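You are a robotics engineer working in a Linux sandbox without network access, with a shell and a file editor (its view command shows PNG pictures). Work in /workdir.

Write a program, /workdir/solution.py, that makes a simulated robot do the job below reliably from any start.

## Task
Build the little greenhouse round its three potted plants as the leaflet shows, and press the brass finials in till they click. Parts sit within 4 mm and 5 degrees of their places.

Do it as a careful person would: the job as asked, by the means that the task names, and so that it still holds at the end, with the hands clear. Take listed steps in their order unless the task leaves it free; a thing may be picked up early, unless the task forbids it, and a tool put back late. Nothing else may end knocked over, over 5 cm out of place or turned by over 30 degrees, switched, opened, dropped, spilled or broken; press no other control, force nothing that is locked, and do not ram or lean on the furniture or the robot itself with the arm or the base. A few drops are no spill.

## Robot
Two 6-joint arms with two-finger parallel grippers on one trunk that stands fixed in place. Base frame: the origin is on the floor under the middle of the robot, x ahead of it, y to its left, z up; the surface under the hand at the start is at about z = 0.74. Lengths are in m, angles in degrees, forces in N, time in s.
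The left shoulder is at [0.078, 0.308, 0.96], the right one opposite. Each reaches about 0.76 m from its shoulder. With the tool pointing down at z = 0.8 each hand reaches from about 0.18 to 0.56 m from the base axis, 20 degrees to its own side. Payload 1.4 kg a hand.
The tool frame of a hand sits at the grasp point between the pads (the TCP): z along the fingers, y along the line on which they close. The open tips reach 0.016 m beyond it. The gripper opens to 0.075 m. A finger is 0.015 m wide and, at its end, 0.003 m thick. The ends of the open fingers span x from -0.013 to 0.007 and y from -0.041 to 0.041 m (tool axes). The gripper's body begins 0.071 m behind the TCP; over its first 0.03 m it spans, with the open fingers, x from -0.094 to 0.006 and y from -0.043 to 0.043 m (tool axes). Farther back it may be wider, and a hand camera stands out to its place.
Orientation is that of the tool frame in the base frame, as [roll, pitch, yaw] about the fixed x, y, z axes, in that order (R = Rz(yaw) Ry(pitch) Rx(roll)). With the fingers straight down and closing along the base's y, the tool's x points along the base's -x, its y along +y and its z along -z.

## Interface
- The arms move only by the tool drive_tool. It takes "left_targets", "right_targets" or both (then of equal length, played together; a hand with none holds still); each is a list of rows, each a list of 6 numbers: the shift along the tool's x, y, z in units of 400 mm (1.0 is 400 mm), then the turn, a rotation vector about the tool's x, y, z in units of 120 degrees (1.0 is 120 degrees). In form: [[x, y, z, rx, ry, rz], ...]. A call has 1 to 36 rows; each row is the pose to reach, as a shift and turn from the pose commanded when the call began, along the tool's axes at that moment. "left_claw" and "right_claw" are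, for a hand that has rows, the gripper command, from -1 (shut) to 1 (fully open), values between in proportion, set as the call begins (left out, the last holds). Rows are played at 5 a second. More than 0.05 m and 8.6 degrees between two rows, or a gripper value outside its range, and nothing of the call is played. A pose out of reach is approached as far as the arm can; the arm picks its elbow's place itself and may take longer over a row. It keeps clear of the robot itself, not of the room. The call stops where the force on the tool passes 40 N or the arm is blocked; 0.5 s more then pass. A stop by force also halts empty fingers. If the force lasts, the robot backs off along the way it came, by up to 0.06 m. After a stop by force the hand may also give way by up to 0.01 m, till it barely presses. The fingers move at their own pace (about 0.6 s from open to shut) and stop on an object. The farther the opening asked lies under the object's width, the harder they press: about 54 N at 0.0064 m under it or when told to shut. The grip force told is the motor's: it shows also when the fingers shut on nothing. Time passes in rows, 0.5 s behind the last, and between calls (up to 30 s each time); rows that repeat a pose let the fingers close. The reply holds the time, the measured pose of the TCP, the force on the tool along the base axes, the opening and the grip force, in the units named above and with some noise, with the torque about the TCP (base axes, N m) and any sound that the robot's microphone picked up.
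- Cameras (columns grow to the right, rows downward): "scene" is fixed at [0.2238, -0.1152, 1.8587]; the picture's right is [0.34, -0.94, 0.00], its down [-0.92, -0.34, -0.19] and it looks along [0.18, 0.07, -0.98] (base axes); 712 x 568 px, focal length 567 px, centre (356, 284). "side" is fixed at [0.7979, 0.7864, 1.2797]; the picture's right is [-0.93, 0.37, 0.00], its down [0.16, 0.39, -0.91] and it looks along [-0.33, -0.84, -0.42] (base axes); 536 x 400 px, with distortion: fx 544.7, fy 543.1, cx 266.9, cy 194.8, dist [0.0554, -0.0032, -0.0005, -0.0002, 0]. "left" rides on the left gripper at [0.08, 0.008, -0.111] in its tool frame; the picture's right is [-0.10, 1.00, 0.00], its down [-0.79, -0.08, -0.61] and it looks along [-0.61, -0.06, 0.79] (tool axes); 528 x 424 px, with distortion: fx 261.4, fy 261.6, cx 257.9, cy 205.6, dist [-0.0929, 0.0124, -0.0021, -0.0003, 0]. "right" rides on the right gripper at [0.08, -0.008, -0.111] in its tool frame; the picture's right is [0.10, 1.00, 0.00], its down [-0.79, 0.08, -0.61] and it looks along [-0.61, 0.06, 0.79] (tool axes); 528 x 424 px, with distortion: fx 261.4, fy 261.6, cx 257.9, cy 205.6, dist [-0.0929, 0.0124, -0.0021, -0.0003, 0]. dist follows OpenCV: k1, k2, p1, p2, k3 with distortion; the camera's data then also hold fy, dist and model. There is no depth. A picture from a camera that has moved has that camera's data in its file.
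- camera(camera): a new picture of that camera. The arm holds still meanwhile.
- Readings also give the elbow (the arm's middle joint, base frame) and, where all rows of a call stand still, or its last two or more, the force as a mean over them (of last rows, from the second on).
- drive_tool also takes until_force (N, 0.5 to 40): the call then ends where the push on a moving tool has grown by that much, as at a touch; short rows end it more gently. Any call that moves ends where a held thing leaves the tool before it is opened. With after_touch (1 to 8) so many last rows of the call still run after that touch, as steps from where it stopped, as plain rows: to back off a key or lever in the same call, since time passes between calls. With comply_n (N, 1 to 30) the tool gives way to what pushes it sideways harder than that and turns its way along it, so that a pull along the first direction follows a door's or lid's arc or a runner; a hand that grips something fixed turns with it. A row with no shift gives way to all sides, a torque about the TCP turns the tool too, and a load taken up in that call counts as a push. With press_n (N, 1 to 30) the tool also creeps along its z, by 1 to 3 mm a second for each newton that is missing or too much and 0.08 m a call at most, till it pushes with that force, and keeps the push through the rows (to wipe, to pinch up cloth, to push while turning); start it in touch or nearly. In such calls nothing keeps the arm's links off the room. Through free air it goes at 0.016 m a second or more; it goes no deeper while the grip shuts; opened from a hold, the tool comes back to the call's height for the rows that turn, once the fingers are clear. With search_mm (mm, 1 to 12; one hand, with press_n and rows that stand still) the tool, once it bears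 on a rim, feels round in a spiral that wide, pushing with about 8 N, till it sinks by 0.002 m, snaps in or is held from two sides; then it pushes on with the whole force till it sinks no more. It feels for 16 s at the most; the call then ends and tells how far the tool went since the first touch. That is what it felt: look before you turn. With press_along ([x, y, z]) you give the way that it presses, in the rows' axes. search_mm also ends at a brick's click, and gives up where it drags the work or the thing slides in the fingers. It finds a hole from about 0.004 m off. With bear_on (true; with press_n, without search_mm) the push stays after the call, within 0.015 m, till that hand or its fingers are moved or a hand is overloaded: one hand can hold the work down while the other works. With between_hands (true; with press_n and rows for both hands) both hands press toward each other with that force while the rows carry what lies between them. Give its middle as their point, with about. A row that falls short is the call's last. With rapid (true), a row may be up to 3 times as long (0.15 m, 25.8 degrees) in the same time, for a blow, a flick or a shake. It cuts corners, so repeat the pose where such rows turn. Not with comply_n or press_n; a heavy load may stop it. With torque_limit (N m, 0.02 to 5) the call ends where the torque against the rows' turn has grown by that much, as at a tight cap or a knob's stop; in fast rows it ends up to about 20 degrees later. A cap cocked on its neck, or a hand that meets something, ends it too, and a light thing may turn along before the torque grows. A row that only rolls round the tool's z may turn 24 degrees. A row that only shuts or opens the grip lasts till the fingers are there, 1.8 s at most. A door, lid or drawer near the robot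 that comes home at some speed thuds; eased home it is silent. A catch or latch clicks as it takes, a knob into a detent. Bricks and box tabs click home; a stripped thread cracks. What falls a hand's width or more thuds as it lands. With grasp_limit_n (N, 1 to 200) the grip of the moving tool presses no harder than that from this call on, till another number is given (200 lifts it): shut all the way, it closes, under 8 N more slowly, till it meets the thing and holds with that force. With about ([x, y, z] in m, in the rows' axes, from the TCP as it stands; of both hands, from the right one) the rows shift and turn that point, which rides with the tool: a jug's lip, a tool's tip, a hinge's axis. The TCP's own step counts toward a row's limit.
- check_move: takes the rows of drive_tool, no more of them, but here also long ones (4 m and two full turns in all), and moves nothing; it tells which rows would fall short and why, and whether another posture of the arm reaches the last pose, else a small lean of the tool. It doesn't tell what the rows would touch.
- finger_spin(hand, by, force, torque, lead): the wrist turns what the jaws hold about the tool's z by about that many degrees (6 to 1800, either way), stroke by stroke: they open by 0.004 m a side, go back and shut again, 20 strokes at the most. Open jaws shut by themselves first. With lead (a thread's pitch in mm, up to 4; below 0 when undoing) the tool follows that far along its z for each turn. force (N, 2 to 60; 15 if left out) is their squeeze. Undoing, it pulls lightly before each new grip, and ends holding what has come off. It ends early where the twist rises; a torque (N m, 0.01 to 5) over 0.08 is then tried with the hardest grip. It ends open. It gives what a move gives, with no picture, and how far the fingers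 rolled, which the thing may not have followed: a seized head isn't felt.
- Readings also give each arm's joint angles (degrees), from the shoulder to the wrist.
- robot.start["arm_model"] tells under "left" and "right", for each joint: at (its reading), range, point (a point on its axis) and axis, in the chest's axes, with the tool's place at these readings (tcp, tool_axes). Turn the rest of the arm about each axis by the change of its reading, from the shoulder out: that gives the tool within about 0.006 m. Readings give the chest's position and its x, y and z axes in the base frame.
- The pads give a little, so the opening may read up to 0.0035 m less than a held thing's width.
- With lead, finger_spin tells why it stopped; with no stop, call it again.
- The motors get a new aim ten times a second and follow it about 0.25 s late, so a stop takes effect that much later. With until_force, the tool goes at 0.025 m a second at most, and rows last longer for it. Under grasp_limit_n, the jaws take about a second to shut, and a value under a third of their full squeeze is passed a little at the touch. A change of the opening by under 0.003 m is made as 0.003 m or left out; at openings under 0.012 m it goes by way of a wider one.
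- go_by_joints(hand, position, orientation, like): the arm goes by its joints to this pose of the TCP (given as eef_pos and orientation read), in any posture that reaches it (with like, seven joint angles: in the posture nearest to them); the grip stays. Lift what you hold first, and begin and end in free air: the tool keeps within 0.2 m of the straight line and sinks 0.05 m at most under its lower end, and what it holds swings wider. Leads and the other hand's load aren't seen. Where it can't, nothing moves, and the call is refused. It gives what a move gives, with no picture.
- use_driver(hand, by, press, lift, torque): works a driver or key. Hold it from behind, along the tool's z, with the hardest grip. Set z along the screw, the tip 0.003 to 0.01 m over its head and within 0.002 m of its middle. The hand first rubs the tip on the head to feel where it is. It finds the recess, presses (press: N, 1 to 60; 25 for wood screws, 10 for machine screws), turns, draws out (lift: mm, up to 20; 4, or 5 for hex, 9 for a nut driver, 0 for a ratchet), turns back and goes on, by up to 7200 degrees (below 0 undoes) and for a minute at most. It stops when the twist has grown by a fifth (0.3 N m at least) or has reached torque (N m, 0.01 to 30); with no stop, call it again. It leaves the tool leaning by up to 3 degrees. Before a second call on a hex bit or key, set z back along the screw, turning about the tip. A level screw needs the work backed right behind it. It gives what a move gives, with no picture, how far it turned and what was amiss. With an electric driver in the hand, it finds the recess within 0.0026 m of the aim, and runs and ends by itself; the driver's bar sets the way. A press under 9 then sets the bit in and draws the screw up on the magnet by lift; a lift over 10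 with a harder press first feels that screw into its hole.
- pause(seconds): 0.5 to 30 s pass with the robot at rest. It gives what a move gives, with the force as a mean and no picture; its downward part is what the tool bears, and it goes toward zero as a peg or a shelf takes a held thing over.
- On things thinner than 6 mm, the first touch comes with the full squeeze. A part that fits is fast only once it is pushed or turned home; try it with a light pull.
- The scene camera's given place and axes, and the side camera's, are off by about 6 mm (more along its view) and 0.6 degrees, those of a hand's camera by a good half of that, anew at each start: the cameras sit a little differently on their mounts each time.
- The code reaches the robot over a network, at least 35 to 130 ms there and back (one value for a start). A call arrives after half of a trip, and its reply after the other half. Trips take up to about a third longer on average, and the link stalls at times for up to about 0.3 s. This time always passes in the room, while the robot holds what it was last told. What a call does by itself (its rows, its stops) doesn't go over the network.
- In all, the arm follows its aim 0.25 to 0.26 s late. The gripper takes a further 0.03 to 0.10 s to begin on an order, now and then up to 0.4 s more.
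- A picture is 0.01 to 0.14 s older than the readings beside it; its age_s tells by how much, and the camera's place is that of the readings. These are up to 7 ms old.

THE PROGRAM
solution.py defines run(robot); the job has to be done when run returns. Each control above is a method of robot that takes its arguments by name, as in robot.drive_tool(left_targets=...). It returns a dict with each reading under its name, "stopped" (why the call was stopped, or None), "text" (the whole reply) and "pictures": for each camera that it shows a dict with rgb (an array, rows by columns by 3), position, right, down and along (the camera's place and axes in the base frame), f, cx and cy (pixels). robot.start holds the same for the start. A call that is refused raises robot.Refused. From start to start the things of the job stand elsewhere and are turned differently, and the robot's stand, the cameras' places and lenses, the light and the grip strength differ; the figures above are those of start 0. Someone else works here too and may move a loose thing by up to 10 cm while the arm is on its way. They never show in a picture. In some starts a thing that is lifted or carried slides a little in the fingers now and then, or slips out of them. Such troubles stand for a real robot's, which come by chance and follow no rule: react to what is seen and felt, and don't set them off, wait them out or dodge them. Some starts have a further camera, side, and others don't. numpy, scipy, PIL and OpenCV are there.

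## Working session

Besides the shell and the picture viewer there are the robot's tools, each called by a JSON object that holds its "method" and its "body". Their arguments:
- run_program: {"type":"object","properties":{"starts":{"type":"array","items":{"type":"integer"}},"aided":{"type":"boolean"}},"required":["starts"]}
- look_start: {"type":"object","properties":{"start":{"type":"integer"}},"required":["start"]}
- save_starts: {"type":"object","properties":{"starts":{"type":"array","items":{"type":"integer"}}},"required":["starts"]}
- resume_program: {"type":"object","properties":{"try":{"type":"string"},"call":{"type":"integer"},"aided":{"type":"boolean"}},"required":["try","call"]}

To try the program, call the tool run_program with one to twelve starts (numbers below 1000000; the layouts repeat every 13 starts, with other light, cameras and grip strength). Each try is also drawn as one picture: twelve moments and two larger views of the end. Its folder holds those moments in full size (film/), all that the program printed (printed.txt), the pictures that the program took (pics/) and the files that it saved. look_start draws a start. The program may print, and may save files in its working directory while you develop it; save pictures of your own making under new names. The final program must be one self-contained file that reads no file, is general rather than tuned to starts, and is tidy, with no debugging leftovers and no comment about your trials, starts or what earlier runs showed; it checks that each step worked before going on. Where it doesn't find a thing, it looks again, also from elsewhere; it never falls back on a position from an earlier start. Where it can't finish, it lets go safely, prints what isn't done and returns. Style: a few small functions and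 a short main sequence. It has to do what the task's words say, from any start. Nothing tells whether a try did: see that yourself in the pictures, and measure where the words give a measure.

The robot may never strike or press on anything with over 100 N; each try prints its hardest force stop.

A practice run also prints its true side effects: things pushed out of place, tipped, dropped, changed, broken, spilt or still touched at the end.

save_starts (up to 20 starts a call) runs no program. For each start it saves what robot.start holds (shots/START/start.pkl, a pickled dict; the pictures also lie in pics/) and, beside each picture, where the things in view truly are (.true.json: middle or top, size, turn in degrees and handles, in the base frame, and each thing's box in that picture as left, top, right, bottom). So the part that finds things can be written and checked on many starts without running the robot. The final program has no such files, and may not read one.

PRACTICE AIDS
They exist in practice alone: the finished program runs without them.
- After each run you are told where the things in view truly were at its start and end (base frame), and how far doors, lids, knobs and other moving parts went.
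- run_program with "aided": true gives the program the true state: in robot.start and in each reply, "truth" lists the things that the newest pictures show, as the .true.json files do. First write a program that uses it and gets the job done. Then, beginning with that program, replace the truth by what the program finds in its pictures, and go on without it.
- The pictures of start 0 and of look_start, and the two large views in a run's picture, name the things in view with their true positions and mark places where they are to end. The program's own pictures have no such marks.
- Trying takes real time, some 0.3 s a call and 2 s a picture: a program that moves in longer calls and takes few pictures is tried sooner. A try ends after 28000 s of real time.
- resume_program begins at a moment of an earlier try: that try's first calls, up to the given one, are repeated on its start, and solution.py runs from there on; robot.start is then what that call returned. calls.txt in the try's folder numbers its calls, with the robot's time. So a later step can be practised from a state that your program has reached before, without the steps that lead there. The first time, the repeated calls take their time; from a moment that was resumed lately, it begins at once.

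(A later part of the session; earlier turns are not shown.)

```bash
cd /workdir; cat src/c_shapes.py src/g_find.py
```

```text
# ---------------------------------------------------------------- the kit: measures in mm, about the middle of the base on the mat

SQUARE, ROUND = rectangle(-1, 1, -1, 1), circle(0, 0, 1, 24)
BOTH = (-1, 1)
CORNERS = [(46 * a, 80 * b) for a in BOTH for b in BOTH]
UPRIGHT, FLAT = np.eye(3), turn(Y, 90)
MAT_TOP, TABLE_DEPTH, ROOF_PITCH = 0.749, 0.009, 31.8


def mat_shape():
    outline = rectangle(-215, 145, -400, 400)
    racks = [block(10, 365, 220, 34, 0, 17, "wood"), block(-162.5, 365, 81, 30, 0, 9, "wood")]
    racks += [block(x + 4.95 * s, 225, 6, 70, 0, 16, "wood") for x in (110, 58, 6, -46) for s in BOTH]
    racks += [block(x + 6.35 * s, 225, 6, 80, 0, 10, "wood") for x in (-105, -165) for s in BOTH]
    return Shape([slab(outline, -0.1, 0, "mat"), slab(outline, -9, -0.1, "wood")] + racks)


def base_shape():
    holes = [block(x, y, 9, 9, 21, 21.05, "hole") for x, y in CORNERS]
    rings = [slab(circle(0, y, radius, 24), low, high, material) for y in (-48, 0, 48)
             for radius, low, high, material in ((21.6, 21, 22.6, "grey"), (16.5, 22.6, 22.65, "wood"))]
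    return Shape([block(0, 0, 132, 200, 0, 21, "wood")] + holes + rings)


def pot_shape(colour, plant):
    return Shape(turned([(0, 15), (38, 21.2)], colour, ROUND) + [slab(ROUND * 18.7, 38, 38.05, "hole")]
                 + turned([(38, 15), (50, 18), (59, 9)], plant, circle(0, 0, 1, 8)))


def post_shape():
    quarters = [block(5.35 * a, 5.35 * b, 7.3, 7.3, 16, 115.7, "white") for a in BOTH for b in BOTH]
    tenons = [(0, 3.2), (2, 4.6), (16, 4.6)], [(115.7, 4.6), (130, 4.6), (132, 3.2)]
    return Shape(quarters + [block(0, 0, 9.2, 9.2, 16, 115.7, "hole")] + [s for t in tenons for s in turned(t, "white", SQUARE)])


def pane_shape(width, mullions):
    sides = [block(0, s * (width - 6.4) / 2, 2.6, 6.4, 0, 99, "frame") for s in BOTH]
    rails = [block(0, 0, 2.6, width - 12.8, z, z + 4, "frame") for z in (0, 95)]
    return Shape(sides + rails + [block(0, y, 2.6, 2, 4, 95, "frame") for y in mullions] + [block(0, 0, 2.4, width, 0, 99, "glass")])


def eaves_shape():
    bars = [block(46 * s, 0, 24, 184, 0, 12, "white") for s in BOTH] + [block(0, 73.5 * s, 68, 37, 0, 12, "white") for s in BOTH]
    holes = [block(x, y, 10, 10, -0.05, 12.05, "hole") for x, y in CORNERS]
    return Shape(bars + holes + [block(0, 66 * s, 51, 6.2, 12, 12.05, "hole") for s in BOTH])


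def gable_shape():
    solids = [block(0, 0, 6, 48, 0, 10, "white"), block(0, 0, 6, 13.6, 10, 44, "white"), slab(circle(0, 27, 7.5), -3.05, 3.05, "frame", 0)]
    for s in BOTH:
        solids += [slab([(6.8 * s, 10), (61.5 * s, 10), (61.5 * s, 19.7), (6.8 * s, 53.6)], -3, 3, "white", 0),
                   block(0, 64.75 * s, 6, 6.5, 10, 24.6, "white")]
    return Shape(solids)


def ridge_shape():
    ends = [block(0, 77.5 * s, 12, 15, 0, 4, "white") for s in BOTH] + [block(0, 76 * s, 4.6, 4.6, 18, 18.05, "hole") for s in BOTH]
    return Shape([block(0, 0, 12, 170, 4, 18, "white"), block(0, 0, 12, 124, 0, 4, "white")] + ends)


def finial_shape():
    return Shape(turned([(0, 1.5), (1, 1.9), (8, 1.9), (8, 5.4), (9.5, 5.4), (11, 3), (15, 6), (23, 6), (27, 1.9), (34, 0.6)], "brass"))


def roof_shape():
    frame = [block(0, 78 * s, 58, 4, 0, 2.8, "frame") for s in BOTH] + [block(27 * s, 0, 4, 152, 0, 2.8, "frame") for s in BOTH]
    frame += [block(0, 26 * s, 50, 2, 0, 2.8, "frame") for s in BOTH]
    return Shape(frame + turned([(2.8, 4), (9, 4), (9, 6.1), (18, 6.1)], "brass") + [block(0, 0, 58, 160, 0, 2.6, "glass")])


def surroundings():
    """The table, the leaning leaflet and the things beside the mat, as far as the arms have to keep off them."""
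    leaflet = slab([(155, -9), (450, -9), (450, 260), (330, 260)], -400, 340, "paper", 1)
    neighbours = [slab(rectangle(-20, 500, 425, 900), -9, 45, "glass"), slab(rectangle(-20, 500, 530, 900), -9, 215, "glass")]
    return Shape([slab(rectangle(-260, 500, -408, 1200), -45, -9, "table"), leaflet] + neighbours)


TRUNK = Shape([slab(rectangle(-120, 158, -435, 435), 770, 868, "clutter"), block(0, 0, 150, 150, 0, 1700, "clutter")]
              + [slab(circle(60, 300 * s, 55, 8), 860, 1000, "clutter") for s in BOTH])


class Kind:
    """A sort of part: its shape, how many turns about its z leave it as it is, the points by which it meets its place,
    its pinches (point, closing axis, width, how far the tips go past the point, cost), and the attitudes in which it can lie."""

    def __init__(self, shape, turns, feet, pinches, rests, spacing=9, skews=(0,), drops=(0,), leeway=0.7, force=5, slots=()):
        self.rests, self.leeway, self.force, self.slots = rests, leeway / 1000, force, slots
        self.shape, self.turns = shape, pose(R=turn(Z, np.arange(turns) * 360 / turns))
        self.feet, self.pinches, self.skews, self.drops = mm(*feet), pinches, np.array(skews), mm(*drops)
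        steps = [np.linspace(a, b, int((b - a) * 1000 / spacing) + 2) for a, b in zip(shape.low, shape.high)]
        grid = np.array(list(itertools.product(*steps)))
        points = np.vstack([grid[shape.distance(grid) < 0.0005], shape.corners[::max(1, len(shape.corners) // 40)]])
        self.balls = np.c_[points, np.full(len(points), 0.002)]


def pane_kind(width, mullions, skews):
    top = [((0, y, z), X, 3, 8, (y / 40) ** 2 + (z - 88) / 12) for y in np.arange(0, width / 2 - 10, 12) for z in (88, 95, 99)]
    side = [((0, width / 2 - 9, z), X, 3, 8, 1) for z in (30, 55, 80)]
    return Kind(pane_shape(width, mullions), 2, [(0, s * width / 2, 0) for s in BOTH], top + side, [FLAT], 14, skews, (0, 9, 18), force=4, slots=(0.1,))


POTS = {"blue": "aloe", "red": "moss", "yellow": "houseleek"}
KINDS = {colour: Kind(pot_shape(colour, plant), 24, [(0, 0, 0)], [((0, 0, 33), Y, 41, 9, 0)], [UPRIGHT, turn(Y, 81)], leeway=1.2, force=2)
         for colour, plant in POTS.items()}
KINDS.update(
    post=Kind(post_shape(), 4, [(0, 0, 0)], [((0, 0, z), Y, 18, bite, abs(z - 80) / 70 + (13 - bite) / 5)
                                             for z in (35, 55, 75, 92, 106) for bite in (13, 8)], [FLAT], force=9),
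    wide=pane_kind(150, (-25, 25), range(-28, 29, 4)),
    narrow=pane_kind(82, (0,), range(-16, 17, 4)),
    eaves=Kind(eaves_shape(), 2, [(x, y, 0) for x, y in CORNERS],
               [((46, y, 7), X, 24, 5, abs(y) / 50) for y in (-36, -18, 0, 18, 36)]
               + [((x, 73.5, 7), Y, 37, 5, 0.4 + abs(x) / 50) for x in (-15, 0, 15)], [UPRIGHT], 12),
    gable=Kind(gable_shape(), 2, [(0, 24 * s, 0) for s in BOTH],
               [((0, y, z), X, 6, 9, y / 30) for y, z in ((0, 32), (12, 38), (26, 31), (45, 21))] + [((0, 0, 2), Y, 48, 3, 1)],
               [FLAT], leeway=0.4),
    ridge=Kind(ridge_shape(), 2, [(0, 66 * s, 0) for s in BOTH],
               [((0, y, 11), X, 12, 7, y / 45) for y in (0, 20, 45, 72)] + [((0, 25, 9), Z, 18, 5, 1)], [UPRIGHT, FLAT], leeway=0.5),
    finial=Kind(finial_shape(), 24, [(0, 0, 0)], [((0, 0, 19), Y, 12, 4, 0), ((0, 0, 17), Z, 34, 4, 6)], [FLAT], leeway=0.4),
    roof=Kind(roof_shape(), 2, [(29 * a, 66 * b, 0) for a in BOTH for b in BOTH],
              [((0, 0, 14), turn(Z, a) @ X, 12, 6, 0) for a in range(0, 180, 15)]
              + [((x, 71, 1.4), Z, 3, 8, 1.5) for x in (-12, 12)] + [((20, y, 1.4), Z, 3, 8, 1) for y in (-50, 50)], [UPRIGHT], 14, force=2))


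def roof_place(side):
    slope = turn(Y, side * ROOF_PITCH)
    return pose(mm(61.2 * side, 0, 143) - slope @ mm(29 * side, 0, 0), slope)


# The leaflet's steps in order: what goes where, and how far above its place a part comes free.
STEPS = [("red", pose(mm(0, 0, 21)), 4), ("blue", pose(mm(0, 48, 21)), 4), ("yellow", pose(mm(0, -48, 21)), 4)]
STEPS += [("post", pose(mm(x, y, 5)), 16) for x, y in ((46, -80), (-46, -80), (46, 80), (-46, 80))]
STEPS += [("wide", pose(mm(46 * s, 0, 21)), 116) for s in (1, -1)]
STEPS += [("narrow", pose(mm(0, 80 * s, 21), turn(Z, 90)), 116) for s in BOTH]
STEPS += [("eaves", pose(mm(0, 0, 121)), 16)]
STEPS += [("gable", pose(mm(0, 66 * s, 123), turn(Z, 90)), 10) for s in BOTH]
STEPS += [("ridge", pose(mm(0, 0, 163)), 14)]
STEPS += [("finial", pose(mm(0, 76 * s, 173)), 8) for s in BOTH]
STEPS += [("roof", roof_place(s), 8) for s in (1, -1)]

RACKED = [("post", mm(x, 365, 1)) for x in (-80, -20, 40, 100)]
RACKED += [(kind, mm(x, 225, 0)) for kind, xs in (("wide", (110, 58)), ("narrow", (6, -46)), ("gable", (-105, -165))) for x in xs]
LOOSE = ["eaves", "ridge", "roof", "roof", "red", "blue", "yellow", "finial", "finial"]

# ---------------------------------------------------------------- the hand and arm: what they hide and what they may touch

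# Sections of a finger along the tool's z: its extent in x, and its inner and outer face beyond half the opening.
FINGER = np.array([[16, -5.3, 5.2, 0, 2.7], [6, -14.5, 5.2, -0.1, 4.2], [-6, -25.8, 5.2, 0.5, 6.5], [-18, -36.5, 5.2, 1.2, 9.8],
                   [-30, -48.5, 5.2, 2, 15.3], [-42, -67, 5.2, 2.7, 20.4], [-52, -86, 5.2, 3.3, 24.1], [-62, -90, 5.2, 3.5, 27]])
OPEN, PADS, TIP = 0.075, mm((0, 0, 10)), mm((0, 0, 16))


def finger_balls():
    rows = []
    for z, count in ((14.6, 3), (8, 4), (0, 4), (-8, 5), (-18, 5), (-29, 5), (-41, 5), (-53, 6)):
        low, high, inner, outer = (np.interp(-z, -FINGER[:, 0], column) for column in FINGER.T[1:])
        radius = (outer - inner) / 2
        rows += [(x, inner + radius, z, radius) for x in np.linspace(low + radius, high - radius, count)]
    return np.array(rows) / 1000


FINGER_BALLS = finger_balls()
PALM_BALLS = np.array([(x, y, -76, 14) for x in (-81, -56, -32, -7) for y in (-34, -11, 11, 34)]
                      + [(-44, 0, z, 34) for z in (-110, -140)] + [(x, 0, -121, 10) for x in (5, 25, 45, 65)] + [(86, 0, -119, 21)]) / 1000
LINK_BALLS = {1: mm((0, 0, 130, 50), (0, 0, 200, 50), (0, 0, 264, 55)),
              2: mm((60, 0, 60, 48), (120, 0, 60, 42), (180, 0, 60, 42), (245, 0, 60, 45)),
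              3: mm((40, 0, 45, 38), (74, 0, 50, 38), (74, 0, 0, 38))}


def finger_shape(side):
    sections = [np.insert(rectangle(low, high, side * inner, side * outer), 2, z, 1) for z, low, high, inner, outer in FINGER]
    return Shape([(a, b, "finger") for a, b in zip(sections, sections[1:])])


FINGERS = [finger_shape(s) for s in BOTH]
PALM = Shape([block(-44, 0, 102, 96, -92, -60, "clutter"), slab(circle(-44, 0, 34, 8), -170, -92, "clutter"),
              block(30, 0, 90, 16, -129, -115, "clutter"), block(87, 0, 30, 40, -137, -116, "clutter")])
LINKS = {1: Shape([block(0, 0, 80, 90, 0, 300, "clutter")]), 2: Shape([block(125, 0, 320, 76, 20, 100, "clutter")]),
         3: Shape([block(55, 0, 110, 72, -36, 86, "clutter")])}
MOUNTS = {"left": pose(mm(80, 8, -111), rot(np.radians([-28.4, -31.35, 91.8]))),
          "right": pose(mm(80, -8, -111), rot(np.radians([-30.5, -27.7, 81.15])))}


def carried(T, balls):
    centres = apply(T, balls[..., :3])
    return np.concatenate([centres, np.broadcast_to(balls[..., 3:], centres.shape[:-1] + (1,))], -1)


def hand_balls(T, opening):
    """Balls (x, y, z, radius) that fill the hand at each of the tool poses."""
    finger = FINGER_BALLS + np.asarray(opening)[..., None, None] * (0, 0.5, 0, 0)
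    return np.concatenate([carried(T, finger), carried(T, finger * (1, -1, 1, 1)), carried(T, PALM_BALLS)], -2)


def hand_bodies(opening=OPEN):
    palm = Body("hand", PALM)
    return [palm] + [Body("finger", shape, palm, pose(s * opening / 2 * Y)) for s, shape in zip(BOTH, FINGERS)]


def clearance(balls, bodies, enough=0.03):
    """For each set of balls (sets x balls x 4), the least distance to the bodies, up to what is enough."""
    flat = balls.reshape(-1, 4)
    gaps = np.full(len(flat), enough)
    reach = flat[:, 3] + enough
    for body in bodies:
        T, shape = body.pose, body.shape
        middle, half = apply(T, shape.middle)[0], np.abs(T[:3, :3]) @ (shape.high - shape.middle)
        near = np.flatnonzero(np.abs(flat[:, 2] - middle[2]) < half[2] + reach)
        for axis in (1, 0):
            near = near[np.abs(flat[near, axis] - middle[axis]) < half[axis] + reach[near]]
        for some in np.array_split(near, len(near) // 20000 + 1) if len(near) else ():
            gaps[some] = np.minimum(gaps[some], shape.distance(apply(inv(T), flat[some, :3])) - flat[some, 3])
    return gaps.reshape(balls.shape[:-1]).min(-1)


# ---------------------------------------------------------------- finding the kit and its loose parts

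def camera_pose(picture):
    return pose(picture["position"], np.array([picture["right"], picture["down"], picture["along"]]).T)


def level_grid(low, high, height, grain):
    x, y = np.meshgrid(*(np.arange(a, b + grain / 2, grain) for a, b in zip(low, high)), indexing="ij")
    return np.stack([x, y, np.full(x.shape, height)], -1)


def from_above(bodies, reach, grain):
    """The height and material of some bodies, seen from straight above on a square grid."""
    half = np.ceil(reach / grain) * grain
    grid = level_grid((-half, -half), (half, half), 0.0, grain)
    depth, material, _ = cast(bodies, 20 * Z, unit(grid.reshape(-1, 3) - 20 * Z))
    return 20 - depth.reshape(grid.shape[:2]), material.reshape(grid.shape[:2])


def scene_view(shop):
    return View(shop.picture("scene"), shop.overhead)


def find_kit(shop, picture):
    """Place the mat, and the scene camera with it. False if the picture does not bear it out."""
    shop.overhead = Body("scene camera")
    shop.overhead.put(None, camera_pose(picture), doubt((6, 6, 10), 0.6))
    view, grid = View(picture, shop.overhead), level_grid((-0.1, -0.9), (1.2, 0.9), MAT_TOP, 0.004)
    tone = sample(view.tones, view.project(grid))
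    green = np.clip((-0.12 - tone[..., 1]) / 0.1, 0, 1).astype(np.float32)
    found = []
    for yaw in range(-12, 13, 3):
        shop.mat.put(None, pose(R=turn(Z, yaw)))
        material = from_above([shop.mat, shop.base], 0.48, 0.004)[1]
        mat = (material == MATERIAL["mat"]).astype(np.float32)
        score = cv2.filter2D(green, -1, 2 * mat - cv2.dilate(mat, np.ones((35, 35))), borderType=cv2.BORDER_CONSTANT)
        found.append((score.max(), yaw, grid.reshape(-1, 3)[score.argmax()]))
    _, yaw, middle = max(found, key=lambda f: f[0])
    shop.mat.put(None, pose(middle, turn(Z, yaw)), doubt((15, 15, 0.3), (0.02, 0.02, 3)))
    shop.room.put(None, shop.mat.pose)
    shop.parts = [Part(name, shop.mat, pose(place), doubt(0.8, 0.8)) for name, place in RACKED]
    for reaches in ((6.0, 4.0), (3.0, 2.0)):
        lines = outlines([view], [shop.mat, shop.base] + shop.parts, shop.everything())
        fine_fit([shop.mat, shop.overhead], lines, reaches)
        shop.room.put(None, shop.mat.pose)
    return support([o for o in lines if o.body is shop.base]) > 0.4


def lying(shape, x, y, R):
    """The pose of a part that lies in this attitude with its middle over a point, and the doubt about it."""
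    corners = (shape.corners - shape.middle) @ R.T + (x, y, 0)
    under = corners[corners[:, 2] < corners[:, 2].min() + 0.002]
    inside = [(mm(180, 400) - np.abs(p[..., :2] - mm(-35, 0))).min(-1) for p in (np.array([x, y]), under)]
    height, unsure = (0, 0.5) if inside[0] > 0.003 else (-TABLE_DEPTH, 0.5) if inside[1].max() < -0.003 else (-TABLE_DEPTH / 2, 4)
    axes = np.kron(np.eye(2), R.T)
    spread = doubt((3, 3, unsure), (2 * unsure, 2 * unsure, np.degrees(0.005 / norm(shape.high - shape.low))))
    return pose((x, y, height - corners[:, 2].min()), R) @ pose(-shape.middle), axes @ spread @ axes.T


def evidence(shop, view, grid, materials):
    """For some materials, how much more the picture looks like them than like the bare mat or table, from 0 to 1."""
    origin, points = view.eye.pose[:3, 3], apply(shop.mat.pose, grid)
    uv = view.project(points)
    coarse = points[::2, ::2]
    behind = cast(shop.everything(), origin, unit(coarse.reshape(-1, 3) - origin))[1].reshape(coarse.shape[:2])
    behind = np.kron(behind, np.ones((2, 2), int))[:len(grid), :grid.shape[1]]
    behind[~view.inside(uv) | (apply(inv(view.eye.pose), points)[..., 2] < 0)] = MATERIAL["clutter"]
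    tone = sample(view.tones, uv)
    mat, table = behind == MATERIAL["mat"], np.isin(behind, (MATERIAL["table"], MATERIAL["unknown"]))
    usual = [np.median(tone[ground], 0) if ground.sum() > 200 else TONES[MATERIAL[name]]
             for ground, name in ((mat, "mat"), (behind == MATERIAL["table"], "table"))]
    near = [cv2.dilate(ground.astype(np.uint8), np.ones((5, 5))) > 0 for ground in (mat, table)]
    bare = np.min([np.where(n, norm(tone - colour), 9) for n, colour in zip(near, usual)], 0)
    free = cv2.erode((mat | table).astype(np.uint8), np.ones((2, 2)))
    tone = tone - usual[0] + TONES[MATERIAL["mat"]]
    return {m: (free * bare / (bare + norm(tone - TONES[m]) + 0.03)).astype(np.float32) for m in materials}


def candidates(shop, view, name, R, count):
    """The places where a part in this attitude looks most likely from above, as (score, x, y, attitude)."""
    kind, grain = KINDS[name], 0.002
    reach = norm(kind.shape.high - kind.shape.middle) + 0.008
    height, material = from_above([Body(name, kind.shape, None, lying(kind.shape, 0, 0, R)[0])], reach, grain / 2)
    there = np.isfinite(height).astype(np.uint8)
    ring = cv2.dilate(there, np.ones((13, 13))) - cv2.dilate(there, np.ones((5, 5)))
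    sizes = {m: np.sqrt(np.sum(material == m)) for m in np.unique(material[there > 0])}
    stencils = {m: 4 * ((material == m) / size ** 2 - ring / ring.sum()) * size / sum(sizes.values()) for m, size in sizes.items()}
    grid = level_grid(mm(-300, -460), mm(260, 560), np.median(height[there > 0]) - 0.008 * (name in POTS), grain)
    likely = evidence(shop, view, grid, sizes)
    yaws = np.arange(0, 360 / len(kind.turns) if R[2, 2] > 0.99 else 360, np.degrees(0.004 / reach))
    scores = np.zeros((len(yaws),) + grid.shape[:2], np.float32)
    for (i, yaw), m in itertools.product(enumerate(yaws), sizes):
        spin = cv2.getRotationMatrix2D((len(there) // 2,) * 2, yaw, 1)
        stencil = cv2.warpAffine(cv2.GaussianBlur(stencils[m], (3, 3), 0), spin, there.shape)[::2, ::2]
        scores[i] += cv2.filter2D(likely[m], -1, stencil, borderType=cv2.BORDER_CONSTANT)
    best, yaw, found = scores.max(0), yaws[scores.argmax(0)], []
    best[shop.room.shape.distance(grid.reshape(-1, 3) * (1, 1, 0)).reshape(best.shape) < 0] = 0
    for _ in range(count):
        i = np.unravel_index(best.argmax(), best.shape)
        found.append((best[i], *grid[i][:2], turn(Z, yaw[i]) @ R))
        best[norm(grid - grid[i]) < 0.015] = 0
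    return found


def sightings(shop, view, name):
    """Parts of this name that a view may show, lying about or standing in a berth, each with its merit."""
    kind, close, found = KINDS[name], view.eye is not shop.overhead, []
    guesses = [(score, Part(name, shop.mat, *lying(kind.shape, x, y, attitude))) for R in kind.rests[:1 + close]
               for score, x, y, attitude in candidates(shop, view, name, R, 5)]
    guesses += [(None, Part(name, parent, place, doubt(1.5, 1.5))) for what, parent, place in shop.berths if what == name and close]
    for score, part in guesses:
        if score is None and part.parent is shop.mat and outlines([view], [part], shop.everything() + [part], 2):
            shop.make_out(part, [view], shop.everything() + [part])
        lines = outlines([view], [part], shop.everything() + [part], 2)
        if lines and sum(norm(part.middle() - place) < 0.012 for place in 2 * [p.middle() for p in shop.parts] + shop.mirages) < 2:
            fine_fit([part], lines, (2.5, 2.0))
            part.put(part.parent, part.local, part.doubt)
            borne, others = support(lines), [body for body in shop.standing() if body is not shop.room]
            part.plain = 0 if close else borne
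            if score is None:
                found.append((2.5 * (borne - 0.45), part))
            elif borne > 0.5 * close and clearance(carried(pose(0.005 * Z) @ part.pose, kind.balls)[None], others)[0] > -0.005:
                found.append((score * (0.4 + borne), part))
    return found


def search(shop, view, least):
    """Add to the known parts the missing ones that a view shows, the plainest first. Gives them with their merits."""
    names, found = missing(shop), []
    while names:
        rivals = set(names) & set(POTS) if names[0] in POTS else names[:1]
        merit, part = max([s for name in sorted(rivals) for s in sightings(shop, view, name)], key=lambda s: s[0], default=(0, None))
        if merit > least:
            shop.parts.append(part)
            found.append((merit, part))
            names.remove(part.name)
        else:
            names = [name for name in names if name not in rivals]
    return found


def fit_mount(shop, arm):
    """Find how a hand's camera sits from where it sees the fingers."""
    shots = []
    for opening in (OPEN, 0.02):
        arm.grip(opening)
        shots.append((shop.view(arm), hand_bodies(arm.opening)))
    for _, (palm, *_) in shots:
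        palm.put(None, arm.body.pose)
    arm.eye.put(arm.body, MOUNTS[arm.hand], doubt(2.5, 0.25))
    for reaches in ((7.0, 4.0), (3.0, 2.0)):
        fine_fit([arm.eye], [o for view, hand in shots for o in outlines([view], hand[1:], hand)], reaches)


def get_bearings(shop, arm):
    """Learn an arm's errors by looking at the kit from a few sides."""
    for i, middle in enumerate([mm(-20, 60 * SIDE[arm.hand], 20), mm(-90, 200, 20), mm(-40, 0, 20)]):
        shop.watch(arm, apply(shop.mat.pose, middle + mm((-90, -120, 0), (90, 120, 0), (-90, 120, 0), (90, -120, 0))), near=0.3 - 0.03 * i)
        if i == 0:
            fit_mount(shop, arm)
        shop.look([arm])
    shop.park(arm)


def spare(shop, name):
    return [p for p in shop.parts if p.name == name and p.home is None]


def missing(shop):
    return list((Counter(LOOSE + [name for name, _ in RACKED]) - Counter(p.name for p in shop.parts)).elements())


def peer(shop, spot):
    """Search round a spot of the mat with a hand camera."""
    points = apply(shop.mat.pose, spot + np.c_[0.08 * SQUARE, np.zeros(4)])
    for arm in shop.arms[::1 if points[:, 1].mean() > 0 else -1]:
        if missing(shop) and shop.watch(arm, points, near=0.22, steep=0.9):
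            shop.look([arm])
            return search(shop, shop.view(arm), 0.25)


def follow_leads(shop):
    while shop.leads:
        peer(shop, shop.leads.pop())


def take_stock(shop, needed):
    """See from overhead that the spare parts lie where they did, and look for the missing ones: where they were last
    known to be, from overhead, and at last all over the mat."""
    follow_leads(shop)
    shop.clear_away()
    view = scene_view(shop)
    for body, reach in ((shop.mat, 20), (shop.base, 10)):
        refind(body, [b for b in [shop.mat, shop.base] + shop.parts if b.hangs_on(body)], [view], shop.everything(), sliding(reach))
    for part in [p for p in shop.parts if p.name in LOOSE and p.home is None]:
        before, part.plain = part.plain, support(outlines([view], [part], shop.everything(), 2))
        if part.plain < 0.75 * before - 0.15:
            shop.forget(part)
    for merit, part in search(shop, view, 0.1):
        if merit < 0.3:
            shop.forget(part)
    follow_leads(shop)
    if missing(shop) != shop.given_up or not spare(shop, needed):
        for y, x in itertools.product((420, 270, 120, -30, -180, -330), (-180, 10)):
            peer(shop, mm(x, y, 0))
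        shop.mirages = [] if missing(shop) else shop.mirages
    shop.given_up = missing(shop)


def survey(shop):
    for arm in shop.arms:
        arm.sync()
        arm.travel(np.array([arm.q, shop.resting(arm)]))
    if not any(find_kit(shop, shop.picture("scene")) for _ in range(3)):
        raise Trouble("the kit is not in sight")
    search(shop, scene_view(shop), 0.3)
    for arm in shop.arms:
        get_bearings(shop, arm)
```

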